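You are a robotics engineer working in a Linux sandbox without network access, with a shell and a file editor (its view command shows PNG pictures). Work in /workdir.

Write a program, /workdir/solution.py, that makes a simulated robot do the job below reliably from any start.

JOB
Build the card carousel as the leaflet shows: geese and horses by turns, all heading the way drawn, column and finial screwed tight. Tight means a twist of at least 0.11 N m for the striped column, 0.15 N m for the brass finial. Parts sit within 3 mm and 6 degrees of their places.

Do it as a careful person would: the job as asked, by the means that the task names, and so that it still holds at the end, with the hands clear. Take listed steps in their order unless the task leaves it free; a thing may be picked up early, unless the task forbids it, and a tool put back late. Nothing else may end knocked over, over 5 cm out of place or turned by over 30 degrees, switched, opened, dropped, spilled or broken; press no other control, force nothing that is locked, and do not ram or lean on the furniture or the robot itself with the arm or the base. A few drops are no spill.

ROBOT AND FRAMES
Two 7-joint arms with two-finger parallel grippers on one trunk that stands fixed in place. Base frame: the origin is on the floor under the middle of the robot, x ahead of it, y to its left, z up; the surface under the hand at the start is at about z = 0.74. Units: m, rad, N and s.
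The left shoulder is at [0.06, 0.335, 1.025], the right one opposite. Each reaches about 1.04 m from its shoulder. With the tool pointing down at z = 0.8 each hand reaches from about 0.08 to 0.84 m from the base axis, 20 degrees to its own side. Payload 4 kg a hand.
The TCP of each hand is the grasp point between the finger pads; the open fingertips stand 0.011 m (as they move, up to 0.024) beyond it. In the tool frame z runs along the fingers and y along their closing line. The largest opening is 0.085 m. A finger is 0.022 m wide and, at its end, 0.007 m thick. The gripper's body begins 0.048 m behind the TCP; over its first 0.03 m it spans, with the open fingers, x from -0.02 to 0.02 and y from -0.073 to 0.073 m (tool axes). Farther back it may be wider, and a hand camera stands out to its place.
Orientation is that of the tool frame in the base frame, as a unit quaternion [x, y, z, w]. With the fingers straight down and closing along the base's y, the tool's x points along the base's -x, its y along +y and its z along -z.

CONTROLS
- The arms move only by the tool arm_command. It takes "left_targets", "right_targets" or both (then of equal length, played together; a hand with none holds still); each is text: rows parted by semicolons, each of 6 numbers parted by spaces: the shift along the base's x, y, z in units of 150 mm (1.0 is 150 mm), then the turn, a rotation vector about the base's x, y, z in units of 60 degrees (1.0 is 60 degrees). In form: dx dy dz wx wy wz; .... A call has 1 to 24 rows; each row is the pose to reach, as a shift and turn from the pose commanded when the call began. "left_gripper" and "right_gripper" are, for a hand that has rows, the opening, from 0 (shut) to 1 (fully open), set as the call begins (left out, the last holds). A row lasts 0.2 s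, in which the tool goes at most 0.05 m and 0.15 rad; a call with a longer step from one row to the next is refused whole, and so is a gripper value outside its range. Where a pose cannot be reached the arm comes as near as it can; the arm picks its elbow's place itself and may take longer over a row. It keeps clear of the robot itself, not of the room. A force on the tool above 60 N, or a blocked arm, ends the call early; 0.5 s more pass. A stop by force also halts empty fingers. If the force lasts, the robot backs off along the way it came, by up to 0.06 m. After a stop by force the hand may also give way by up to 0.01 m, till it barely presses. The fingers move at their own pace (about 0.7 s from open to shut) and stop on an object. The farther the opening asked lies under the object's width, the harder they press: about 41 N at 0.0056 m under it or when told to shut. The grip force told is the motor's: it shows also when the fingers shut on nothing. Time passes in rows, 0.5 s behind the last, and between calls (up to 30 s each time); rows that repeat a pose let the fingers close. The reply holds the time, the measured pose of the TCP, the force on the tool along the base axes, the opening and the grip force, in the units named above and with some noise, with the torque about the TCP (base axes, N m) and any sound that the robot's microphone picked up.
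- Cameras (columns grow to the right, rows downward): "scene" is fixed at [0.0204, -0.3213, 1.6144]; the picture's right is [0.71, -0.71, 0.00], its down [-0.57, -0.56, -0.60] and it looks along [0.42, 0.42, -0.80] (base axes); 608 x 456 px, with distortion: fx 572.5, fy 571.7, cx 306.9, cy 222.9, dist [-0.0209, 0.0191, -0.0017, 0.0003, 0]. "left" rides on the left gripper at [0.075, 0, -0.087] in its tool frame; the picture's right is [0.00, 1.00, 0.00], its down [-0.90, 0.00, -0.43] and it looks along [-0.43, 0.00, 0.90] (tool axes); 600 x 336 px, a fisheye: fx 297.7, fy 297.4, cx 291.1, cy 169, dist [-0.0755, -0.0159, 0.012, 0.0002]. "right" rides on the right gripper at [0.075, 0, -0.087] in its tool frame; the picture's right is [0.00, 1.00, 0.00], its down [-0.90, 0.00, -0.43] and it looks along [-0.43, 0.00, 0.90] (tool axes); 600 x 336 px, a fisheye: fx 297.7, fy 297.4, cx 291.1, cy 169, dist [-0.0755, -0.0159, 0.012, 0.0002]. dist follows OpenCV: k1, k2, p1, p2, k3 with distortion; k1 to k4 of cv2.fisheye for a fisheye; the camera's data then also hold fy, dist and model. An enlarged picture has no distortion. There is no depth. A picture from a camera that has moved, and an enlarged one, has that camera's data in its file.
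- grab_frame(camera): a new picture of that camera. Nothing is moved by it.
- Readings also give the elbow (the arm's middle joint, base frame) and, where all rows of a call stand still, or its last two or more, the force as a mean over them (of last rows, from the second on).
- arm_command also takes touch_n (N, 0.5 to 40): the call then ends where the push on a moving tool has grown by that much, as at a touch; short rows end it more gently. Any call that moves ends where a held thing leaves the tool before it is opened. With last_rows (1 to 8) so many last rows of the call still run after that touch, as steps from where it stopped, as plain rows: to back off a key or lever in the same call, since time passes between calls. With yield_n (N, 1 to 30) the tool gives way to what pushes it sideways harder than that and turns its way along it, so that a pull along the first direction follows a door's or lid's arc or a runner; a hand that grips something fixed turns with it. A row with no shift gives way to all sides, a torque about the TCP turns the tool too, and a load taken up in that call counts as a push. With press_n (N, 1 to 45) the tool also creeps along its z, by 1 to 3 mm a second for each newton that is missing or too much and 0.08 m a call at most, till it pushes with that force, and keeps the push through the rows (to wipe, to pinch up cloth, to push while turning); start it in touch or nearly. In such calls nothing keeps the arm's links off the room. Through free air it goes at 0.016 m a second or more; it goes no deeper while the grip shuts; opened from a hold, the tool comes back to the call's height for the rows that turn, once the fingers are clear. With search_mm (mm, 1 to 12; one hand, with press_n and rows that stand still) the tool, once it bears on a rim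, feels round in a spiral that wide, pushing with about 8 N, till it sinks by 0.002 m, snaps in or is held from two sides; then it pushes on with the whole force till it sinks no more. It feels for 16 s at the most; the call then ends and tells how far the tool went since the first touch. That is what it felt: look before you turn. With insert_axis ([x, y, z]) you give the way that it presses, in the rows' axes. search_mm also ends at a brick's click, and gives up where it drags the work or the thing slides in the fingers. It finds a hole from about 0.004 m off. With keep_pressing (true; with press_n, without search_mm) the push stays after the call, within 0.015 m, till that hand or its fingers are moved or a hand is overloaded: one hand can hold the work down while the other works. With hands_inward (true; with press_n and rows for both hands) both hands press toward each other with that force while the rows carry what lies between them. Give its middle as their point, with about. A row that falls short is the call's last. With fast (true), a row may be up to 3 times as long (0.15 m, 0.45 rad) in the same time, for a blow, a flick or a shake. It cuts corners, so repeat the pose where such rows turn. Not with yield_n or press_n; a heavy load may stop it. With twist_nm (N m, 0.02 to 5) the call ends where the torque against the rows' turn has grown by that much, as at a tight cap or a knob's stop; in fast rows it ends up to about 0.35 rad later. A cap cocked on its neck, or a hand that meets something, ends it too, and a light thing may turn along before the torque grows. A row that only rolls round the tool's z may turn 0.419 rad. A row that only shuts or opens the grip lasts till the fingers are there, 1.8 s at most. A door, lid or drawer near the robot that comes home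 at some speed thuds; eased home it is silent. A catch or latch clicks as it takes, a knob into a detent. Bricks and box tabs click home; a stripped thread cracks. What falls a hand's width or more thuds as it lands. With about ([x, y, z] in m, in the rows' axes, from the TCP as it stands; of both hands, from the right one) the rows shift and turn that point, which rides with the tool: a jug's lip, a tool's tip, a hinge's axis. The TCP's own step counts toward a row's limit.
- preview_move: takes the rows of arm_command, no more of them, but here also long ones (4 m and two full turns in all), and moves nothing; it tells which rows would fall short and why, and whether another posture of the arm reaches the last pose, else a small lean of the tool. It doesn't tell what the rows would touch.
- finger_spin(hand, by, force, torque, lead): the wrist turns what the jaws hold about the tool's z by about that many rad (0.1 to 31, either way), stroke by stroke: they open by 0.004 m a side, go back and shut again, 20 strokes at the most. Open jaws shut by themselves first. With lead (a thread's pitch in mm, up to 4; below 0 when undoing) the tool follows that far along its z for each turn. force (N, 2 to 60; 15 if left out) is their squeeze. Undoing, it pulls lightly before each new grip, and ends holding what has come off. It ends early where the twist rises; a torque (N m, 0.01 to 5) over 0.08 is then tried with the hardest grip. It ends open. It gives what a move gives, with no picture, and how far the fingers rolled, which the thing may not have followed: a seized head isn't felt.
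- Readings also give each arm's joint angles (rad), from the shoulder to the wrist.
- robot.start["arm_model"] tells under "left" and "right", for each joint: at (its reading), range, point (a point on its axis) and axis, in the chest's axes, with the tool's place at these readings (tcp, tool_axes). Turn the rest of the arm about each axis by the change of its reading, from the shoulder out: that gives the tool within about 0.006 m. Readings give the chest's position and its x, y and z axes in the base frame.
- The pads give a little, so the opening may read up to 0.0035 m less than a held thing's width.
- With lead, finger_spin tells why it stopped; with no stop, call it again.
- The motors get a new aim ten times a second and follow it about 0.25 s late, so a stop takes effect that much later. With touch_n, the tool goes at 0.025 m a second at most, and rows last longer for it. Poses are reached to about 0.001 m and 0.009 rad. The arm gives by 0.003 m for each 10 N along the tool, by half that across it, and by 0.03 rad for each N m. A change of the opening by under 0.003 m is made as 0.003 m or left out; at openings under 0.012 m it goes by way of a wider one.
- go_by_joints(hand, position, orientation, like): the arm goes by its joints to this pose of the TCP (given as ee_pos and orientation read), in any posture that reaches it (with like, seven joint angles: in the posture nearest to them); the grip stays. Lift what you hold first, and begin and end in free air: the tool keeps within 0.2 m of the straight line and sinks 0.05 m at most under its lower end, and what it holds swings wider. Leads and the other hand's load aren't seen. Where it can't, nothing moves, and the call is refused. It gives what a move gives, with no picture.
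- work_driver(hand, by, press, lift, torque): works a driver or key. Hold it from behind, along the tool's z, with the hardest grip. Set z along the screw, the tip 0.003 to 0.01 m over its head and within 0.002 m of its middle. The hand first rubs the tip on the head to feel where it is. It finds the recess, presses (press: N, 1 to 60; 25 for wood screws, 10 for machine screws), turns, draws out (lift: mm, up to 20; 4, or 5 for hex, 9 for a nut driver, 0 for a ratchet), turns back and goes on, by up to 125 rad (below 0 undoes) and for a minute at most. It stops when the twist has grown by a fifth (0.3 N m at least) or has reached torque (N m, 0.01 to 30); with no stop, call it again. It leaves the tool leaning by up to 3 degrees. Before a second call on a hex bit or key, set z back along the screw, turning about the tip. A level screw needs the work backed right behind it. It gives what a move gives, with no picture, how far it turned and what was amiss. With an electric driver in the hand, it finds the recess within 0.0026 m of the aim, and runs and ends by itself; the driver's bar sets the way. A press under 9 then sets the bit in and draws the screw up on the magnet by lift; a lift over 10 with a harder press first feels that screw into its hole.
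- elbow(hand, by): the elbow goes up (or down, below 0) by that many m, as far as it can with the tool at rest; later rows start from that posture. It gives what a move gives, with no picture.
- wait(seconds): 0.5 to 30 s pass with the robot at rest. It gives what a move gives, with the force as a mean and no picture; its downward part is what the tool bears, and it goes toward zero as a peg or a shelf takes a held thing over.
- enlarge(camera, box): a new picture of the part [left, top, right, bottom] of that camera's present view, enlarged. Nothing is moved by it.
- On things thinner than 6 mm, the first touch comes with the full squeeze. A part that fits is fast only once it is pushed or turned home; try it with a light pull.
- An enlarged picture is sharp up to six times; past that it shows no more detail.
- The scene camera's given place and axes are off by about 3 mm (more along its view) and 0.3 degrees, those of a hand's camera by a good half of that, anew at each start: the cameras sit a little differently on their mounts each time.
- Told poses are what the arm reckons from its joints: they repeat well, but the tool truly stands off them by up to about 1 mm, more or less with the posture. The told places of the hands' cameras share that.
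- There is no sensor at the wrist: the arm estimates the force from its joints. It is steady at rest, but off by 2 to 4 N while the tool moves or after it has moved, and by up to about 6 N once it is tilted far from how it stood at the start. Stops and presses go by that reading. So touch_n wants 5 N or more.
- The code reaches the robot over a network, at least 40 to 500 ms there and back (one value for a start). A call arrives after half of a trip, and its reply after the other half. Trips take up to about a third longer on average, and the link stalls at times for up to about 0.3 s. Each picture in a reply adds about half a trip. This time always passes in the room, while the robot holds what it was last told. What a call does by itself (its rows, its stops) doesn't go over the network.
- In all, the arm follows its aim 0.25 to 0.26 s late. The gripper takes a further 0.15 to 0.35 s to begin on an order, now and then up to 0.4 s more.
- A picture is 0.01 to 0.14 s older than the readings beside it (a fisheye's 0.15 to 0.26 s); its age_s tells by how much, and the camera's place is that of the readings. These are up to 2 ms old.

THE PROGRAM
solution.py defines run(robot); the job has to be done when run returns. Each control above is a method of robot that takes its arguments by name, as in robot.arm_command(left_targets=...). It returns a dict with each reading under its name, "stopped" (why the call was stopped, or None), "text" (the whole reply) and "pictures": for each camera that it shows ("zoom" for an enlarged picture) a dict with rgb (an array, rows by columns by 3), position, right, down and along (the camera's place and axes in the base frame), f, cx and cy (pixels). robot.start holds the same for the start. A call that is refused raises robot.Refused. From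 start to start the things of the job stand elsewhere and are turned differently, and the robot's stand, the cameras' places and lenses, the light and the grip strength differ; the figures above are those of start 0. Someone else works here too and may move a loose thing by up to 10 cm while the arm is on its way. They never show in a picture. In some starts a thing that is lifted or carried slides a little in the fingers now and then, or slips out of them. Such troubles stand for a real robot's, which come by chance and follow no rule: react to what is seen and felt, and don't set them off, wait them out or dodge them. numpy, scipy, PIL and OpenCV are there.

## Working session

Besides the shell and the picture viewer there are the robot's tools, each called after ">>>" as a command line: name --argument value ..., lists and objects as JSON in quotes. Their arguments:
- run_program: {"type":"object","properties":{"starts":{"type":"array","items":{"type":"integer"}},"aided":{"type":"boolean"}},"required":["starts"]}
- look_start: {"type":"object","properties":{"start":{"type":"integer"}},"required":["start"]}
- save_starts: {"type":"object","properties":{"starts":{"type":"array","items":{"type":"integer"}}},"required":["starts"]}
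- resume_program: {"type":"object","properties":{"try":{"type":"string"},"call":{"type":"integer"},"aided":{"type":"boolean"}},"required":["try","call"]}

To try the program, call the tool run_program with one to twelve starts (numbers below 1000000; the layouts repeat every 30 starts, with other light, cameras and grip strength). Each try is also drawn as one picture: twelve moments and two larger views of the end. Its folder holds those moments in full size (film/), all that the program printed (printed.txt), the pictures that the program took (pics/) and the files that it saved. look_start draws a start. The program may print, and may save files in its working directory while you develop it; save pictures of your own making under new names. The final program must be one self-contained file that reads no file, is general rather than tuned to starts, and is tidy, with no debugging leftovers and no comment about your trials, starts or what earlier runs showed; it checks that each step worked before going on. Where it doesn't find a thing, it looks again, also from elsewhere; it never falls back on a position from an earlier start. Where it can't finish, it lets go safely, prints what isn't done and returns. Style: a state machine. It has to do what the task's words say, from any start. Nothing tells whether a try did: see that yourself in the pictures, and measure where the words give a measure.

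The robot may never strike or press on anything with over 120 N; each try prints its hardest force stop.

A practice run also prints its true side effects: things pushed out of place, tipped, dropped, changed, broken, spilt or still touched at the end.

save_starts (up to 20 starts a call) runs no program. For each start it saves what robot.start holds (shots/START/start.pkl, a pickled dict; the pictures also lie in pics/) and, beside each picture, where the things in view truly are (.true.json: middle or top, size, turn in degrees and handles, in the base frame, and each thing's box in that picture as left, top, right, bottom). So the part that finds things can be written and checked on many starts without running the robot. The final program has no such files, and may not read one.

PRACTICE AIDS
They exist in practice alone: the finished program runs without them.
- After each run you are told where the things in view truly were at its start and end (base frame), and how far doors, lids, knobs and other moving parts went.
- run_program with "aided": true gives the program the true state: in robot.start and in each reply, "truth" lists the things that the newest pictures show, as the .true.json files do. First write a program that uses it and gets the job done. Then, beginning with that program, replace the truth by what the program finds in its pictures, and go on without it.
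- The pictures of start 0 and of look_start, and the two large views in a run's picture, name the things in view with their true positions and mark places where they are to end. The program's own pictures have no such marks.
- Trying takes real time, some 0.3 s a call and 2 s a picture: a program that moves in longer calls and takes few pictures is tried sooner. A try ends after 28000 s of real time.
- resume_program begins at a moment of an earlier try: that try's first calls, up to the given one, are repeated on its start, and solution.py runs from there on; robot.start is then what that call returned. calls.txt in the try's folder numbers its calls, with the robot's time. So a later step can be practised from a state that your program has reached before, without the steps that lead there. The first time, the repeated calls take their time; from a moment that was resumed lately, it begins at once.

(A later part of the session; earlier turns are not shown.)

```bash
cd /workdir && cat src/25_kinds.py; cat tools/devhook.py; cat tools/sol.sh; cat tools/leans.py
```

```text
# ---------------------------------------------------------------- the kinds of parts

class Prism:
    """A solid along z: a rectangle with these half sides, widened all round by the radius."""

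    def __init__(self, low, high, radius=0.0, half=(0, 0), x=0.0):
        self.low, self.high, self.radius, self.half, self.x = low, high, radius, np.array(half), x

    def distance(self, points):
        """How far points lie outside it."""
        x, y, z = points.T
        x, y = np.maximum(np.abs(x - self.x) - self.half[0], 0), np.maximum(np.abs(y) - self.half[1], 0)
        beside = np.maximum(np.sqrt(x * x + y * y) - self.radius, 0)
        beyond = np.maximum(np.maximum(self.low - z, z - self.high), 0)
        return np.sqrt(beside * beside + beyond * beyond)

    def surface(self, spacing=12 * MM):
        corners = np.array([(1, 1, 0), (-1, 1, 0), (-1, -1, 0), (1, -1, 0), (1, 1, 0)]) * np.append(self.half, 0)
        rim = (ring(0, self.radius, max(8, int(6 * self.radius / spacing))) if self.radius
               else np.concatenate([corners[1:], polygon(corners, spacing)[:, 0]]))
        levels = np.linspace(self.low, self.high, int((self.high - self.low) / (1.5 * spacing)) + 2)
        return np.concatenate([rim + [self.x, 0, z] for z in levels])


def ring(z, radius, count):
    return circle(z, radius, count)[:, 0]


def rings(count, *levels):
    """Points on circles about z, each given in millimetres as its height and radius."""
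    return np.concatenate([ring(z * MM, radius * MM, count) for z, radius in levels])


def on_axis(*heights):
    return np.outer(heights, EZ) * MM


def fingertip_reach(opening):
    """How far the fingertips stand beyond the TCP; they swing out on a link as they shut."""
    return np.sqrt(57.5 ** 2 - (opening / MM / 2 - 5.5) ** 2) * MM - 33 * MM


@dataclass
class Grip:
    """A way to hold a part."""
    tool: Pose      # in the part's frame
    width: float
    opening: float  # of the fingers before they shut, and after they let go
    dislike: float = 0.0


def grips(width, lowest, inset, tilts, yaws=range(0, 360, 15), x=0.0):
    """Grips on a thing this wide with no finger lower than lowest.

    The tool's axis meets the upright through x at inset behind the fingertips. The first tilt is liked best.
    """
    choices, opening = [], width + (14 * MM if width < 10 * MM else 12 * MM)
    for tilt in np.array(tilts) * DEG:
        z = lowest + inset * np.cos(tilt) + FINGER_WIDTH / 2 * abs(np.sin(tilt))
        back = Pose((inset - fingertip_reach(width)) * EZ)
        choices += [Grip(Pose([x, 0, z], tool_axes(yaw * DEG, tilt)) @ back, width, opening,
                         0.7 * abs(tilt - tilts[0] * DEG)) for yaw in yaws]
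    return choices


def leaning_grips(width, lowest):
    """Grips on a round part that stands too close to something for an upright hand."""
    return [replace(grip, dislike=1.0) for grip in grips(width, lowest, 3 * MM, (-25, 25), range(0, 360, 30))]


LAID = Pose(R=turn(90 * DEG * EY))  # a round part on its side, with its top towards x
ROUND_ROLLS = [(1.5 * abs(roll), roll) for roll in degrees(-30, 31, 10)]
FACES, EDGES = [(0.0, -90 * DEG), (0.0, 90 * DEG)], [(0.0, 0.0), (0.0, np.pi)]
SLOPING_FACES = [(0.0, roll + slope * DEG) for _, roll in FACES for slope in (-5, 0, 5)]
ON_ITS_SIDE, ON_A_FACE = ((90, 0),), ((90, -90), (90, 90))  # ways to lie, as lean and roll in degrees
ON_ITS_RIM = ((60, 0), (80, 0))
ON_AN_EDGE, PROPPED_UP = ((77, 0), (77, 180), (109, 180)), ((2, 0), (15, 0), (28, 0), (41, 0))
LEANING = ((0, 0), (20, -90), (20, 90), (55, -90), (55, 90))


def lying_grips(width, along, depth, rolls=ROUND_ROLLS, spare=12 * MM, dislike=0.0):
    """Grips on a part that lies on its side: upright ones, and such that can stand it up.

    The fingers reach below its axis by the depth, and come down with this much to spare between them.
    rolls are their turns about that axis, each with its dislike.
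    """
    return [Grip(LAID.inverse() @ grip.tool.turned(roll * EX, np.zeros(3)), width, width + spare,
                 dislike + 0.3 * grip.dislike + cost)
            for yaw, tilts in ((0, (-45, -55, -35, -20, 0, 15, 30)), (180, (0, -30, -15, 20, -45, -55)))
            for grip in grips(width, -depth, 0.7 * depth, tilts, (yaw,), along) for cost, roll in rolls]


def edge_grips(width, along, rolls=FACES, dislike=0.0):
    """Grips on the edges of a flat part that lies on either face; the deeper, the better.

    Leaning fingers pinch with their lower corners alone, so it is these that are put at the place along the part.
    """
    return [replace(grip, tool=grip.tool.shifted(7 * MM * np.sign(round(grip.tool.R[2, 2], 2)) * EZ))
            for depth in millimetres(2.2, 1.2, 0.2)
            for grip in lying_grips(width, along, depth, rolls, 8 * MM, dislike + 0.3 - 130 * depth)]


@dataclass(eq=False)
class Kind:
    """What is known of a part before it is seen."""
    name: str
    shape: Callable
    patches: list                       # its colours, as it stands
    solids: list                        # its bulk
    seat: float                         # the height of its foot in the carousel
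    rests: tuple = (MAT_Z,)             # heights at which its foot may be found
    period: float = 0.0                 # the turn after which it looks alike; 0 if it is round
    falls: tuple = (PROPPED_UP,)        # the sorts of ways in which it may come to lie
    grips: list = field(default_factory=list)
    lying_grips: list = field(default_factory=list)
    lying_patches: dict = field(default_factory=dict)  # its colours for each such sort, if they differ
    socket: Callable = None             # the shape of what it is put on or in, with the origin at the mouth
    mouth: float = 0.0                  # the height of that mouth
    foot: Callable = None               # for a slim part, the shape of the end that goes in
    beyond_foot: Callable = None
    twist: float = 0.0                  # the least twist that counts as tight, in N m
    run_down: float = 0.0               # how far it is turned briskly down its thread
    home: float = 0.0                   # and how far in all, at the least
    signs: int = 0                      # how many signs of tightness it takes

    def __post_init__(self):
        self.surface = np.concatenate([solid.surface() for solid in self.solids])
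        self.thread = THREAD_LENGTH if self.twist else 0.0
        self.height = self.surface[:, 2].max()
        self.middle = self.height / 2 * EZ
        self.size = np.linalg.norm(self.surface - self.middle, axis=1).max()
        self.radius = np.linalg.norm(self.surface[:, :2], axis=1).max()

    def standing(self, step):
        """The ways in which it may stand over the origin, by steps of turn."""
        return [Pose(z * EZ).spun(yaw) for z in self.rests for yaw in np.arange(0, self.period or step, step)]

    def fallen(self, step, floors, ways=None):
        """The poses in which it may lie on these floors, in the given ways or any, with its middle over the origin."""
        tipped = [Pose(R=turn(lean * DEG * EY)) @ Pose(-self.middle).spun(roll * DEG)
                  for lean, roll in ways or sum(self.falls, ())]
        return [Pose((z - pose.point(self.surface)[:, 2].min()) * EZ).spun(yaw) @ pose
                for pose in tipped for z in floors for yaw in np.arange(0, 2 * np.pi, step)]

    def guesses(self, spotted):
        """How it may be placed where it was spotted, each with its leeway about its middle; the likeliest first."""
        middle, sector, spin = spotted.point(self.middle), 60 * DEG, 32 if self.period else 0
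        yaws = sector * np.array([0, 3, 1, -1, 2, -2] if self.period > sector else [0])
        standing = [(Pose(at_height(middle, z)).spun(spotted.yaw + yaw), leeway(10, 10, 0, (0, 0, spin)))
                    for z in sorted(self.rests, key=lambda z: abs(z - spotted.p[2])) for yaw in yaws]
        if not spotted.toppled:
            tipped = [(spotted, leeway(10, 10, 12, (20, 20, spin)))]
            upright = tipped + standing if spotted.p[2] > max(self.rests) + 3 * MM else standing + tipped
        elif self.foot:
            return [(spotted @ Pose(R=turn(flip * EZ)), leeway(8, 12, 8, (25, 12, 35))) for flip in (0, np.pi)]
        else:
            upright = [(spotted, leeway(6, 10, max(0.17 * self.height / MM, 6), (12, 12, 0)))] + standing
        floor = BASE_TOP if spotted.point(self.surface)[:, 2].min() > BASE_TOP - 5 * MM else MAT_Z
        lying = self.fallen(sector, (floor,), self.falls[-1]) if self.lying_grips and not self.foot else []
        return upright + [(pose.shifted(at_height(middle, 0)), leeway(8, 10, 10, (32, 25, 0))) for pose in lying]

    def second_guesses(self, pose):
        """For a fallen slim part of which only the pole has been fitted: rolled any way, and with either end first."""
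        poses = [pose, pose.turned(np.pi * pose.R[:, 0], pose.point(self.middle))]
        return [(guess, leeway(3, 3, 10, (4, 4, 180))) for guess in poses if self.foot and pose.lean > 20 * DEG]

    def unrolled(self, pose):
        """A pose in which a fallen round part looks the same, but has no roll and, if it is the washer, its top up."""
        axis = -pose.R[:, 2] if self is WASHER and pose.R[2, 2] < 0 else pose.R[:, 2]
        return Pose(pose.point(self.middle), turn(np.arccos(axis[2]) * EY)).spun(bearing(axis)) @ Pose(-self.middle)


def figure(name, body, colour, points):
    own = [Patch(colour, points, 0.7), Patch("gold yellow", on_axis(24, 32, 68, 80, 94), 0.6),
           Patch("white pink", in_plane((-12, 68), (-14, 80), (14, 86)), wanted=False)]
    in_holder = [Patch("wood", millimetres((12, 6, 10), (-12, 6, 10), (12, -6, 10), (-12, -6, 10))),
                 Patch("white pink wood", rings(8, (30, 30)), 0.8, wanted=False)]
    face_up = [Patch(colour, in_plane((-3, 5), (3, 5)), 0.4),
               Patch("gold", in_plane((-11, 21), (11, 21), (-11, 90), (11, 90), (0, 110)), wanted=False)]
    beside_pole = millimetres(*[(0, y, z) for y in (-12, 12) for z in (8, 82, 96)])
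    edge_up = [Patch(f"{colour} gold yellow", on_axis(*heights), 0.8) for heights in ((4, 12, 22, 32), (76, 86, 96))]
    edge_up += [Patch(f"{colour} gold", points, wanted=False) for points in (beside_pole, on_axis(-10, 112))]
    solids = [Prism(0, TAB_LENGTH + FIGURE_HEIGHT, half=millimetres(3.5, 1.5)),
              Prism(27 * MM, 74 * MM, half=millimetres(23, 1.5))]
    return Kind(
        name, joined(lower_pole_shape, upper_pole_shape, card(body)), own + in_holder, solids, DECK_TOP - TAB_LENGTH,
        rests=(HOLDER_TOP - TAB_LENGTH,), period=2 * np.pi, falls=(ON_A_FACE, ON_AN_EDGE, LEANING),
        grips=grips(FIGURE_THICKNESS, 76 * MM, 17 * MM, (30, 20, 25, 35), (0, 180)),
        lying_grips=(edge_grips(7 * MM, 92 * MM) + edge_grips(22 * MM, 12 * MM, dislike=0.3)
                     + lying_grips(FIGURE_THICKNESS, 88 * MM, 12 * MM, EDGES, 14 * MM)
                     + lying_grips(FIGURE_THICKNESS, 50 * MM, 4 * MM, EDGES, 14 * MM, dislike=0.5)),
        lying_patches={ON_A_FACE: own + face_up, ON_AN_EDGE: own[:1] + edge_up, LEANING: own + face_up},
        socket=raised(slot_shape, -TAB_LENGTH), mouth=DECK_TOP, foot=tab_shape, beyond_foot=beyond_tab)


BASE = Kind(
    "base", base_shape,
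    [Patch("mint", np.concatenate([rings(16, (20, 70)), rings(4, (20, 35))])),
     Patch("mint", rings(16, (20, 83)), wanted=False), Patch("gold yellow", on_axis(35, 45, 55), 0.6)],
    [Prism(0, BASE_HEIGHT, BASE_RADIUS), Prism(BASE_HEIGHT, BASE_HEIGHT + SPINDLE_LENGTH, SHAFT_RADIUS)], MAT_Z)

WASHER = Kind(
    "washer", washer_shape,
    [Patch("blue", rings(8, (4, 11))), Patch("blue", rings(8, (4, 22)), wanted=False)],
    [Prism(0, WASHER_HEIGHT, WASHER_RADIUS)], BASE_TOP, rests=(MAT_Z + 8 * MM, MAT_Z), falls=(PROPPED_UP, ON_ITS_RIM),
    grips=grips(2 * WASHER_RADIUS, 0.3 * MM, 0, (0,)),
    lying_grips=lying_grips(2 * WASHER_RADIUS, WASHER_HEIGHT / 2, 9 * MM), socket=shaft_shape, mouth=SPINDLE_TOP)

DECK = Kind(
    "deck", deck_shape,
    [Patch("yellow", np.concatenate([rings(16, (10, 64)), rings(6, (10, 32))])),
     Patch("yellow", rings(16, (10, 78)), wanted=False)],
    [Prism(0, DECK_HEIGHT, DECK_RADIUS), Prism(DECK_HEIGHT, DECK_HEIGHT + DECK_HUB_HEIGHT, DECK_HUB_RADIUS)],
    BASE_TOP + WASHER_HEIGHT, period=60 * DEG,
    grips=grips(2 * DECK_HUB_RADIUS, DECK_HEIGHT + 2 * MM, 6 * MM, (0, -10, -20)),
    socket=shaft_shape, mouth=SPINDLE_TOP)

COLUMN = Kind(
    "column", column_shape,
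    [Patch("red pink white", rings(4, (5, 8), (26, 8), (51, 8), (76, 8))),
     Patch("red", rings(5, (11, 7), (41, 7), (71, 7)), 0.3), Patch("gold", on_axis(92, 99, 106, 113, 120, 127), 0.6),
     Patch("red pink", np.concatenate([rings(4, (21, 32), (61, 32)), on_axis(-14, 99, 107)]), wanted=False)],
    [Prism(0, COLUMN_HEIGHT, COLUMN_RADIUS), Prism(COLUMN_HEIGHT, COLUMN_HEIGHT + ROD_LENGTH, SHAFT_RADIUS)],
    COLUMN_TOP - COLUMN_HEIGHT, falls=(ON_ITS_SIDE,),
    grips=grips(2 * COLUMN_RADIUS, COLUMN_HEIGHT - 11 * MM, 0, (0,)) + leaning_grips(2 * COLUMN_RADIUS, 52 * MM),
    lying_grips=(lying_grips(2 * COLUMN_RADIUS, 58 * MM, 13 * MM)
                 + lying_grips(2 * COLUMN_RADIUS, 58 * MM, 9 * MM, dislike=0.3)
                 + lying_grips(2 * SHAFT_RADIUS, COLUMN_HEIGHT + 27 * MM, 11 * MM, dislike=0.8)
                 + lying_grips(2 * SHAFT_RADIUS, COLUMN_HEIGHT + 27 * MM, 5 * MM, spare=6 * MM, dislike=1.1)
                 + lying_grips(2 * COLUMN_RADIUS, 50 * MM, 5 * MM, spare=6 * MM, dislike=1.0)
                 + lying_grips(2 * COLUMN_RADIUS, 25 * MM, 5 * MM, spare=6 * MM, dislike=1.2)),
    socket=shaft_shape, mouth=SPINDLE_TOP, twist=0.11, run_down=1068 * DEG, home=1086 * DEG, signs=6)

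GOOSE = figure("goose", GOOSE_BODY, "white", in_plane((-15, 46), (-8, 41), (5, 43), (8, 50), (11.5, 62), (12, 70)))
HORSE = figure("horse", HORSE_BODY, "pink", in_plane((-10, 50), (-2, 46), (7, 49), (11, 60), (17, 63), (-15, 36)))

CANOPY = Kind(
    "canopy", canopy_shape,
    [Patch("red pink white", np.concatenate([rings(16, (9, 72)), rings(7, (23, 40))])),
     Patch("red", rings(19, (14, 60)), 0.4), Patch("red", rings(19, (6, 86)), wanted=False),
     Patch("yellow", rings(4, (48, 8)), 0.6)],
    [Prism(0, 12 * MM, CANOPY_RADIUS), Prism(12 * MM, 22 * MM, 62 * MM), Prism(22 * MM, 32 * MM, 40 * MM),
     Prism(32 * MM, CANOPY_HEIGHT, CANOPY_HUB_RADIUS)],
    CANOPY_TOP - CANOPY_HEIGHT,
    grips=grips(2 * CANOPY_HUB_RADIUS, CANOPY_HEIGHT - CANOPY_HUB_HEIGHT + 1 * MM, 6 * MM, (0, -10, -20)),
    socket=raised(shaft_shape, CANOPY_SKIRT), mouth=ROD_TOP - CANOPY_SKIRT)

FINIAL = Kind(
    "finial", finial_shape,
    [Patch("gold yellow", np.concatenate([rings(6, (7, 7)), rings(3, (21, 4))])), Patch("gold", rings(6, (9, 6)), 0.5),
     Patch("yellow wood", rings(10, (7, 21)), wanted=False)],
    [Prism(0, FINIAL_WAIST, FINIAL_RADIUS), Prism(FINIAL_WAIST, FINIAL_HEIGHT, FINIAL_TOP_RADIUS)],
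    CANOPY_TOP, falls=(ON_ITS_SIDE,),
    grips=grips(2 * FINIAL_RADIUS, 2 * MM, 0, (0,)) + leaning_grips(2 * FINIAL_RADIUS, 1 * MM),
    lying_grips=lying_grips(2 * FINIAL_RADIUS, 13 * MM, 9 * MM),
    socket=shaft_shape, mouth=ROD_TOP, twist=0.15, run_down=1125 * DEG, home=1175 * DEG, signs=3)

FLAG_PATCHES = [Patch("blue", in_plane((6, 29.5), (6, 34.5), (12, 32)), 0.5),
                Patch("wood", on_axis(18, 26, 34, 42, 50), 0.6)]
FLAG = Kind(
    "flag", flag_shape,
    FLAG_PATCHES + [Patch("wood", rings(6, (11, 8))), Patch("wood blue", rings(8, (11, 26)), 0.8, wanted=False)],
    [Prism(0, FLAG_LENGTH, FLAG_RADIUS), Prism(24 * MM, 40 * MM, half=millimetres(12, 1), x=14 * MM)],
    FINIAL_TOP - FLAG_DEPTH, period=2 * np.pi, falls=(ON_A_FACE,),
    grips=grips(2 * FLAG_RADIUS, 36 * MM, 12 * MM, (20, 10, 30), (0, 180)),
    lying_grips=(edge_grips(2 * FLAG_RADIUS, 51 * MM, SLOPING_FACES)
                 + edge_grips(2 * FLAG_RADIUS, 11 * MM, SLOPING_FACES, 0.3)),
    lying_patches={ON_A_FACE: FLAG_PATCHES + [Patch("wood", on_axis(4, 11), 0.5),
                                              Patch("blue", in_plane((-7, 30), (14, 19), (14, 42)), wanted=False)]},
    socket=socket_shape, mouth=FINIAL_TOP, foot=flag_foot_shape, beyond_foot=beyond_flag_foot)

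FIGURES = (GOOSE, HORSE)
STEPS = [WASHER, DECK, COLUMN] + 3 * [GOOSE] + 3 * [HORSE] + [CANOPY, FINIAL, FLAG]
# development wrapper: logs, overlays, resume.
import sys,os,pickle,time,glob,io
sys.path.insert(0,'/workdir/tools')
import lib
from lib import *
np.set_printoptions(precision=1,suppress=True,linewidth=200)
KINDS={k.name:k for k in [BASE]+STEPS}
G=dict(n=0,calls=0,job=None,truth={},t0=time.time(),pics=True,stop=None,previews=0,after=None)
def log(*a):
    with open('log.txt','a') as f: print('[%d %.0fs]'%(G['calls'],time.time()-G['t0']),*a,file=f)
class P(pickle.Pickler):
    def persistent_id(s,o):
        if isinstance(o,Kind): return ('kind',o.name)
        if G['job'] is not None and o is G['job'].link.robot: return ('robot',0)
class U(pickle.Unpickler):
    def persistent_load(s,i): return KINDS[i[1]] if i[0]=='kind' else s.robot
def load(path,robot=None):
    u=U(open(path,'rb')); u.robot=robot; return u.load()
def dump(o,path): P(open(path,'wb')).dump(o)
def draw(v,shape,pose):
    im=np.nan_to_num(getattr(v,'raw',v.rgb)).astype(float); im[np.isnan(v.rgb[...,0])]*=[.6,.6,1.5]
    im=(255*(im.clip(0,255)/255)**.75).astype(np.uint8)[...,::-1].copy()
    for u in v.project(seen_outline(shape,pose,v)[:,0]): cv2.circle(im,tuple(int(x) for x in np.round(u*8).clip(-1e5,1e5)),9,(255,0,255),-1,cv2.LINE_AA,3)
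    return im
def freeze(view):
    v=View.__new__(View); v.__dict__.update(view.__dict__); v.nan=np.packbits(np.isnan(v.rgb[...,0])); v.rgb=None; v.raw=cv2.imencode('.png',v.raw)[1]; return v
def truth_of(kind,near):
    T=[t for t in G.get('last',[]) if t['name'].split()[-1]==kind.name]
    return min(T,key=lambda t:np.linalg.norm(np.array(t['centre'])-near)) if T else None
def tstr(kind,pose):
    m=pose.point(kind.middle); t=truth_of(kind,m)
    return '' if not t else 'TRUE d%s tilt %s yaw %s (est lean %.1f yaw %.0f)'%(((np.array(t['centre'])-m)*1000).round(),t['tilt'],t['yaw'],pose.lean/DEG,pose.yaw/DEG)
def cur():
    j=G['job']; return j.part.kind if j.part else (j.room.to_do()+[FLAG])[0]
def install():
    call0,view0,find0=Link.call,View.__init__,lib.find
    def vinit(s,*a): view0(s,*a); s.raw=s.rgb.astype(np.uint8)
    def find(views,shape,guess,spans,frame=None,blank=None):
        p,s=find0(views,shape,guess,spans,frame,blank); G['n']+=1; who=sys._getframe(1).f_code.co_name; f=guess
        kind=cur(); name='f%03d_%s_%s'%(G['n'],kind.name,who)
        log('  ',name,'sup %.2f'%s,'p',p.p*1000,'loc',(p.p-f.p)@f.R*1000,'rot',turn_vector(f.R.T@p.R)/DEG,tstr(kind,p) if shape is kind.shape or shape is kind.foot else '')
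        if G['pics']:
            cv2.imwrite(name+'.jpg',np.hstack([draw(v,shape,p) for v in views]),[1,88])
            if who!='fit_freely': pickle.dump(([freeze(v) for v in views],f,p,spans,frame,G.get('last')),open(name+'.pkl','wb'))
        return p,s
    def call(s,control,**a):
        if control!='preview_move': G['calls']+=1
        else: G['previews']+=1
        r=call0(s,control,**a); j=G['job']
        if control=='preview_move':
            if 'fall short' in r['text']: log('      preview',sys._getframe(2).f_code.co_name,[l[:150] for l in r['text'].split('\n') if 'fall short' in l])
            return r
        if r.get('pictures'): G['last']=r.get('truth') or []
        for t in r.get('truth') or []: G['truth'].setdefault(t['name'],[]).append((G['calls'],t))
        side='left' if 'left_targets' in a else 'right' if 'right_targets' in a else a.get('hand')
        opts={k:v for k,v in a.items() if 'targets' not in k and k not in('position','orientation','like')}
        extra=[l for l in r['text'].split('\n') if l and not l.startswith(('t:','left_','right_','chest','left joints','right joints','stopped'))] if side else []
        if side and (opts or r['stopped'] or extra):
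            log('     ',side[0],opts,'p',np.array(r[side+'_ee_pos'])*1000,'F',np.array(r[side+'_ft_force']),'Tz %.2f'%r[side+'_ft_torque'][2],'w %.1f g %.0f'%(r[side+'_width']*1000,r[side+'_grasp_force']),(r['stopped'] or '')[:90],[e[:140] for e in extra] or '',[(t['name'][-6:],t['yaw']) for t in r.get('truth') or [] if t['name'][-4:] in('nial','base','lumn')] if j.state is State.SCREW else '')
        if side and j.state in (State.SCREW,State.UNSCREW) and r.get('truth'):
            with open('screw.txt','a') as f: print(G['calls'],list(opts)[:1],np.array(r[side+'_ee_pos'])*1000,np.array(r[side+'_ft_force']),'lean %.1f'%(np.pi-j.hands[side=='right'].pose.lean)if 0 else '',[(t['name'][-4:],[round(c*1000) for c in t['centre']],t['yaw'],t['tilt']) for t in r['truth'] if t['name'][-4:] in('base','lumn') or (t['name'][-4:]=='nial' and cur().name=='finial')],[t['tilt'] for t in r['truth'] if t['name'][-4:] in('oose','orse')],file=f)
        if side and (r[side+'_joint angles'][5]<.15 or control=='go_by_joints'): log('      JOINTS',side,control,np.round(r[side+'_joint angles'],2).tolist())
        if control=='grab_frame' and j.room.load and j.room.load.hand.side==a['camera']:
            ld=j.room.load; v=View(r['pictures'][a['camera']],ld.hand.mount_error)
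            log('      glance foot',(ld.pose(v.tool).p*1000).round(2).tolist())
        if G['after']: G['after'](j,control,a,r)
        return r
    lib.find,Link.call,View.__init__=find,call,vinit
    for st in State:
        if st is State.DONE: continue
        def wrapped(s,f=getattr(Job,st.name.lower()),st=st):
            if s.state is not st: return f(s)
            log('==',st.name,cur().name,s.step,'t=%.0f'%s.link.readings['t'],'previews',G['previews'])
            if st in (State.FIND,State.FINISH) and s.step and G['truth']:
                T=[t for L in G['truth'].values() for c,t in L if c>G['calls']-8]; T={(t['name'],round(bearing(np.array(t['centre'])-s.room.carousel.p)*3/np.pi+.01)*(t['name'][9:12]!='dec')):t for t in T}
                log('   truth',[(t['name'][9:12],round(t['centre'][2]*1000),t['tilt']) for t in T.values() if t['name'][9:12] in('goo','hor','dec') and level_distance(t['centre'],s.room.carousel.p)<.07])
            if G['stop'] and G['stop'](s): return State.DONE
            views=s.eyes.views; s.eyes.views=[] if s.calibrated else views; rd=s.link.readings; s.link.readings=None
            G['dump']=(G['calls'],G['previews'])
            dump(s,'state_%04d.pkl'%(G['calls']+G['previews'])); s.eyes.views=views; s.link.readings=rd
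            try: return f(s)
            except Trouble as t: log('!! TROUBLE',t); raise
        setattr(Job,st.name.lower(),wrapped)
    rv=Eyes.read_views
    def read_views(s,*a):
        j=G['job']
        if G['pics']: pickle.dump([(h.side,v.raw,{k:x for k,x in v.__dict__.items() if k not in('rgb','raw')}) for h,v in s.views],open('views%d.pkl'%s.surveys,'wb'))
        if sum(j.troubles.values()):
            T={(t['name'],tuple(t['centre'])):t for L in G['truth'].values() for c,t in L if c>G['calls']-26}; pickle.dump(list(T.values()),open('truth%d.pkl'%s.surveys,'wb'))
            log('   TRUTH',[(t['centre'],t['yaw'],t['tilt']) for t in T.values() if t['name'].endswith(cur().name)])
        rv(s,*a); log('   mat',s.room.mat.p*1000,round(s.room.mat.yaw/DEG),'leaflet',s.room.leaflet.p*1000,round(s.room.leaflet.yaw/DEG),'; '.join('%s %s'%(p.kind.name,(p.middle*1000).round() if p.pose else None) for p in s.room.parts if not p.mounted or p.kind is BASE))
    Eyes.read_views=read_views
    tr=Planner.transfer
    def transfer(s,part,places):
        r=tr(s,part,places)
        if r: t=part.pose@r[2].tool; log('   plan %.2f w%.0f o%.0f'%(r[0],r[2].width*1000,r[2].opening*1000),r[1].side,'z',t.R[:,2].round(2).tolist(),'x',t.R[:,0].round(2).tolist())
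        return r
    Planner.transfer=transfer
install()
def make(robot,state=None):
    G.update(n=0,calls=0,previews=0,truth={},t0=time.time())
    if state:
        job=load(state,robot); job.link.readings=robot.start; G['calls']=int(state[-8:-4])
    else: job=Job(robot)
    G['job']=job
    if 't' not in robot.start or 'left_ee_pos' not in robot.start: job.link.call('wait',seconds=0.5)
    return job
def run(robot,state=None): make(robot,state).run()
def inject(plans):
    "opens the fingers once, at a random moment of carrying, in the given steps"
    start=int(os.getcwd().split('_start')[-1]); rnd=np.random.default_rng(start); todo={k:rnd.integers(0,4) for k in plans.get(start,[])}; send0=Hand.send
    def send(s,rows,**o):
        j=G['job']; load=j.room.load_of(s)
        if load and not o and len(rows)>2 and j.state in(State.MOUNT,State.RELAY) and j.step in todo and sys._getframe(1).f_code.co_name=='follow':
            todo[j.step]-=1
            if todo[j.step]<0:
                del todo[j.step]; k=int(rnd.integers(1,len(rows))); send0(s,rows[:k]); log('DROP',load.part.kind.name,load.pose().p*1000)
                more=[np.append(r[:3]-rows[k-1][:3],np.zeros(3)) for r in rows[k:k+3]]
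                send0(s,more,**{s.side+'_gripper':load.grip.opening/FULL_OPENING}); s.shift(.02*way_out(s.pose)); s.grip(0)
                return 'the held thing left the tool (injected)'
        return send0(s,rows,**o)
    Hand.send=send
def false_alarm(j):
    "the first look-over reports a horse as missing"
    real=Eyes.missing_figures
    def once(s):
        found=real(s); Eyes.missing_figures=real; log('FAKE ALARM; real:',len(found))
        return found or s.room.mounted(HORSE)[:1]
    Eyes.missing_figures=once
#!/bin/bash
# sol.sh ["RUN/state.pkl ..."] [stop expr] [statement on job j]  -> dev stub (the state is chosen by the start's number)
cd /workdir; bash tools/build.sh
cat > solution.py <<F
import sys,os; sys.path.insert(0,'/workdir/tools')
import devhook
from lib import *
def run(robot):
    devhook.G['stop']=lambda j: ${2:-sum(j.troubles.values())>0}
    start=os.getcwd().split('_start')[-1]
    states=['/workdir/runs/'+s for s in "$1".split() if '_start%s/'%start in s]
    j=devhook.make(robot,states[0] if states else None)
    ${3:-pass}
    j.run()
F
import glob,re,sys,ast
for f in sorted(sum((glob.glob('/workdir/runs/%s*/log.txt'%a) for a in sys.argv[1:]),[])):
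    out=[]; L=open(f).read().split('\n')
    for a,b in zip(L,L[1:]):
        m=re.search(r'== (FIND|FINISH) (\w+) (\d+)',a)
        if m and int(m[3])>=9 and ' truth ' in b:
            T=ast.literal_eval(b.split(' truth ')[1]); out.append('%s:%s'%(m[3],''.join(str(min(9,int(t[2]))) for t in T if t[0]!='dec')))
    print(f.split('/')[3],' '.join(out))
```

```bash
cd /workdir && ls runs/081_start118 runs/081_start119; cat runs/081_start118/printed.txt runs/081_start119/printed.txt; wc -l runs/081_start11[89]/calls.txt; head -5 runs/081_start118/calls.txt
```

```text
runs/081_start118:
calls.txt
film.png
printed.txt
solution.py

runs/081_start119:
calls.txt
film.png
printed.txt
solution.py
PICK: the deck is not where it was seen
The carousel is built.
MOUNT: the right arm did not get through: stopped in row 6 (right hand): the held thing left the tool; the commanded pose is now the measured one
The carousel is built.
 1020 runs/081_start118/calls.txt
 1020 runs/081_start119/calls.txt
 2040 total
1 0.1 s preview_move
2 5.7 s arm_command
3 6.8 s arm_command
4 7.0 s preview_move
5 7.3 s preview_move
```

```bash
cd /workdir && cat src/30_hand.py; grep -n "UPRIGHT" src/*.py; head -c 1500 runs/066_start143/screw.txt
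```

```text
# ---------------------------------------------------------------- the hands

def finger_surfaces(opening):
    """Points on each of the two fingers, in the tool's axes."""
    heights = np.arange(0, 50, 7) * MM
    thickness = np.interp(heights, millimetres(0, 15, 22, 45), millimetres(7, 8, 15, 28))
    half_width = np.interp(heights, millimetres(25, 60), millimetres(11, 20))
    finger = np.array([(x * half, opening / 2 + y, fingertip_reach(opening) - height)
                       for height, thick, half in zip(heights, thickness, half_width)
                       for x in np.linspace(-1, 1, 5) for y in (0, thick)])
    return finger, finger * [1, -1, 1]


def hand_solids(opening):
    """A gripper behind its fingers, its camera and its wrist, in the tool's axes."""
    links = [Prism(z, z, half=(15 * MM, shut + (73 * MM - shut) * opening / FULL_OPENING))
             for z, shut in millimetres((-37, 40), (-48, 50), (-62, 62), (-78, 62))]
    boxes = [Prism(low, high, half=half, x=x) for low, high, x, *half in millimetres(
        (-78, -37, 0, 20, 38), (-120, -80, -43, 13, 18), (-126, -80, 68, 32, 16), (-180, -140, 58, 25, 46))]
    return links + boxes + [Prism(-240 * MM, -78 * MM, 39 * MM), Prism(-360 * MM, -240 * MM, 60 * MM)]


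@lru_cache(maxsize=64)
def hand_surface(opening):
    behind = [solid.surface(np.clip(-solid.high / 8, 8 * MM, 25 * MM)) for solid in hand_solids(opening)]
    return np.concatenate([*finger_surfaces(opening), *behind])


def lean_and_spin(pose):
    """A tool's axes as its yaw with the fingers down, and the level rotation vector that then leans it."""
    leaning = turn_onto(-EZ, pose.R[:, 2])
    return turn_vector(leaning), bearing(leaning.T @ pose.R[:, 1]) - np.pi / 2


def level_frame(point, tool):
    """An upright frame at the point, with its y along the tool's closing line."""
    return Pose(point).spun(bearing(tool.R[:, 1]) - np.pi / 2)


def way_out(tool):
    """The steepest direction in which open fingers leave a thing without brushing it, scaled to a rise of 1."""
    closing = tool.R[:, 1]
    return (EZ - closing[2] * closing) / (1 - closing[2] ** 2)


def thinned(way, step, angle):
    """Of stacked poses close together, those after the first that lie about a step or an angle apart."""
    strides = np.maximum(np.linalg.norm(np.diff(way.p, axis=0), axis=1) / step, turn_between(way[1:], way[:-1]) / angle)
    covered = np.cumsum(strides)
    marks = np.linspace(0, covered[-1], int(covered[-1]) + 2)[1:-1]
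    return [way[k + 1] for k in np.searchsorted(covered, marks)] + [way[-1]]


class Link:
    """The robot and its newest readings."""

    def __init__(self, robot):
        self.robot = robot
        self.readings = robot.start

    def call(self, control, **arguments):
        try:
            reply = getattr(self.robot, control)(**arguments)
        except self.robot.Refused as refusal:
            raise Trouble(f"{control} was refused: {refusal}") from None
        if "t" in reply:
            self.readings = reply
        return reply


class Hand:
    """One arm, its gripper and its camera."""

    def __init__(self, link, side):
        self.link, self.side = link, side
        self.sense = 1 if side == "left" else -1
        self.lens = link.robot.start["pictures"][side]
        self.mount_error = np.zeros(6)
        self.astray = False  # whether it has fallen short of its commanded pose
        self.rest = Pose([0.38, 0.56 * self.sense, 1.05], tool_axes(170 * DEG * self.sense))

    def reading(self, name):
        return np.array(self.link.readings[f"{self.side}_{name}"])

    @property
    def pose(self):
        return Pose(self.reading("ee_pos"), Rotation.from_quat(self.reading("orientation")).as_matrix())

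    @property
    def width(self):
        return float(self.reading("width"))

    @property
    def joints(self):
        return self.reading("joint angles")

    def posture(self, pose):
        """With the elbow up: the arm's stretch, and the wrist's swivel, bend and roll at this pose."""
        z = pose.R[..., 2]
        span = pose.p - WRIST_TO_TCP * z - SHOULDER[self.side]
        stretch, side = np.linalg.norm(span, axis=-1), unit(np.cross(EZ, span))
        cosine = np.clip((UPPER_ARM ** 2 + stretch ** 2 - FOREARM ** 2) / (2 * UPPER_ARM * stretch), -1, 1)[..., None]
        forearm = unit(span - UPPER_ARM * (cosine * unit(span) + np.sqrt(1 - cosine ** 2) * np.cross(unit(span), side)))
        hinge = unit(np.cross(forearm, z))
        return (stretch, angle_about(forearm, side, hinge), np.arccos(dot(forearm, z)),
                angle_about(z, hinge, -pose.R[..., 1]))

    def strain(self, pose):
        """How awkward a pose is for the arm; up to 1 it is likely to be reached."""
        stretch, swivel, bend, roll = self.posture(pose)
        return np.max(np.abs([(stretch - 0.5) / 0.22, swivel / 2.0, (bend - 1.1) / 0.85, roll / 3.3]), axis=0)

    def effort(self, pose, limit=1.0):
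        """The cost of a pose in a plan; it grows with the strain, and as the wrist nears the trunk."""
        strain, wrist = self.strain(pose), pose.p - WRIST_TO_TCP * pose.R[..., 2]
        off_trunk = np.hypot(np.maximum(wrist[..., 0], 0), np.maximum(self.sense * wrist[..., 1] + 0.05, 0))
        return np.where(strain > limit, np.inf, strain ** 4 + 15 * np.maximum(0.3 - off_trunk, 0))

    def way(self, start, goal, bow=np.zeros(3), straighten=0.0):
        """Stacked poses from the start to the goal, turning the way round that the wrist allows.

        Midway they lie off the straight line by the bow, and lose that share of their lean.
        """
        share = np.linspace(0, 1, 400)[:, None]
        bulge = np.sin(np.pi * share)
        (lean, spin), (last_lean, last_spin) = lean_and_spin(start), lean_and_spin(goal)
        leans = turns((lean + share * (last_lean - lean)) * (1 - straighten * bulge))
        for swing in sorted(wrap(last_spin - spin) + 2 * np.pi * np.array([-1, 0, 1]), key=abs)[:2]:
            way = Pose(start.p + share * (goal.p - start.p) + bulge * bow,
                       leans @ turns((spin + share * swing) * EZ) @ tool_axes(0))
            rolls = np.unwrap(np.append(self.sense * self.joints[6], self.posture(way)[3]))
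            if abs(swing) < 5 * DEG or abs(rolls[-1]) < np.pi + (0.3 if abs(swing) < 20 * DEG else 0):
                break
        return way

    def rows(self, poses):
        """The shifts and turns that lead from the present pose through these, also beyond half a turn."""
        here, turned, rows = self.pose, np.zeros(3), []
        for pose in poses:
            short = turn_vector(pose.R @ here.R.T)
            turned = min(short, short - 2 * np.pi * unit(short + 1e-12), key=lambda v: np.linalg.norm(v - turned))
            rows.append(np.append(pose.p - here.p, turned))
        return rows

    def targets(self, rows):
        units = np.repeat([0.15, 60 * DEG], 3)
        return {f"{self.side}_targets": ";".join(" ".join(f"{v:.6f}" for v in row / units) for row in rows)}

    def can_follow(self, way, *onward):
        """Asks the robot whether the arm gets to this way, along it, and from there to the onward poses."""
        poses = [way[0]] + thinned(way, 0.06, 0.25)
        kept = np.unique(np.linspace(0, len(poses) - 1, 24 - len(onward)).round().astype(int))
        reply = self.link.call("preview_move", **self.targets(self.rows([poses[k] for k in kept] + list(onward))))
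        return "fall short" not in reply["text"]

    def send(self, rows, **options):
        """Rows of shifts and turns from the pose last commanded; returns why they were stopped, if they were."""
        reply = self.link.call("arm_command", **self.targets(rows), **options)
        self.astray = self.astray or "out of reach" in reply["text"]
        return reply["stopped"]

    def follow(self, way, step=0.04):
        poses = thinned(way, step, 0.12) + [way[-1]]
        for k in range(0, len(poses), 24):
            stopped = self.send(self.rows(poses[k:k + 24]))
            if stopped or self.astray:
                raise Trouble(f"the {self.side} arm did not get through: {stopped or 'out of reach'}")

    def move(self, goal):
        self.follow(self.way(self.pose, goal))

    def settle(self):
        """Brings the commanded pose back to where the arm is, after it fell short."""
        if self.astray:
            self.astray = False
            self.swing(self.pose, self.joints)

    def swing(self, goal, like):
        """Goes by the joints, in the posture nearest to these angles; returns whether the robot took the order."""
        try:
            self.link.call("go_by_joints", hand=self.side, position=goal.p.tolist(), like=like.tolist(),
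                           orientation=Rotation.from_matrix(goal.R).as_quat().tolist())
        except Trouble:
            return False
        return True

    def shift(self, by, step=0.02, **options):
        """A straight move from the pose last commanded; returns why it was stopped, if it was."""
        count = int(np.linalg.norm(by) / step) + 1
        for rows in np.array_split(np.tile(np.append(by / count, np.zeros(3)), (count, 1)), -(-count // 24)):
            stopped = self.send(np.cumsum(rows, axis=0), **options)
            if stopped:
                return stopped
        return None

    def roll(self, angle, step, **options):
        """Turns the tool about the upright; returns why it was stopped, if it was."""
        angles = np.linspace(0, angle, int(abs(angle) / step) + 2)
        return self.send([np.append(np.zeros(5), a) for a in (*angles, angle)], **options)

    def grip(self, opening):
        self.send([np.zeros(6)], **{f"{self.side}_gripper": float(np.clip(opening / FULL_OPENING, 0, 1))})

    def holds(self, grip):
        return max(grip.width - 4 * MM, 1.5 * MM) < self.width < grip.width + 3 * MM

    def glance(self):
        """A whole picture."""
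        return View(self.link.call("grab_frame", camera=self.side)["pictures"][self.side], self.mount_error)

    def look(self, point, radius):
        """An enlarged picture of what lies within the radius about the point, without the fingers."""
        local = (self.pose @ CAMERA).inverse().point(point)
        middle = self.lens["f"] * through_fisheye(local, self.lens["dist"]) + [self.lens["cx"], self.lens["cy"]]
        size = np.array(self.lens["rgb"].shape[1::-1])
        widest = (0.9 * self.lens["f"] - abs(middle[0] - self.lens["cx"])) / np.sqrt(2)
        half = max(min(self.lens["f"] * np.arctan(radius / np.linalg.norm(local)), size.min() / 2, widest), 45)
        middle = np.clip(middle, half, size - half)
        box = [int(round(v)) for v in (*(middle - half), *(middle + half))]
        view = View(self.link.call("enlarge", camera=self.side, box=box)["pictures"]["zoom"], self.mount_error)
        for finger in finger_surfaces(self.width):
            view.blind(view.tool.point(finger))
        return view

    def calibrate(self, views, shape, poses, height):
        """Finds how the camera truly sits on its mount, from views of a round part that stands at this height.

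        poses are that part's poses as fitted in each view; returns its true pose.
        """
        edges = [Edges(v, seen_outline(shape, p, v), 3) for v, p in zip(views, poses)]
        start = Pose(at_height(np.mean([p.p for p in poses], 0), height))
        spread = np.array([2 * MM] * 3 + [0.12 * DEG] * 3 + [10 * MM, 10 * MM, 0.1 * MM, 0.03 * DEG, 0.03 * DEG, 0])

        def misfits(values):
            pose = start.nudged(values[6:] * spread[6:])
            for view in views:
                view.set_mount(values[:6] * spread[:6])
            return np.concatenate([e.misfit(v, seen_outline(shape, pose, v)) for v, e in zip(views, edges)])

        values = least_squares(lambda x: np.append(np.arctan(misfits(x) / 3), x), np.zeros(12)).x
        if np.percentile(np.abs(misfits(values)), 85) > 2.5:
            raise Trouble(f"the {self.side} camera's views of the base do not agree")
        self.mount_error = values[:6] * spread[:6]
        return start.nudged(values[6:] * spread[6:])
src/00_head.py:56:UPRIGHT = 2 * DEG  # the greatest lean of a figure that is left as it is
src/45_eyes.py:151:        return [part for part, (pose, support) in fits.items() if support < 0.4 or pose.lean > UPRIGHT]
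src/50_job.py:136:        if kind.foot and UPRIGHT < part.pose.lean < 10 * DEG:
src/50_job.py:233:        if part.kind in FIGURES and pose.lean > UPRIGHT and self.straightenings[part] < STRAIGHTENINGS_PER_PART:head: cannot open 'runs/066_start143/screw.txt' for reading: No such file or directory
```

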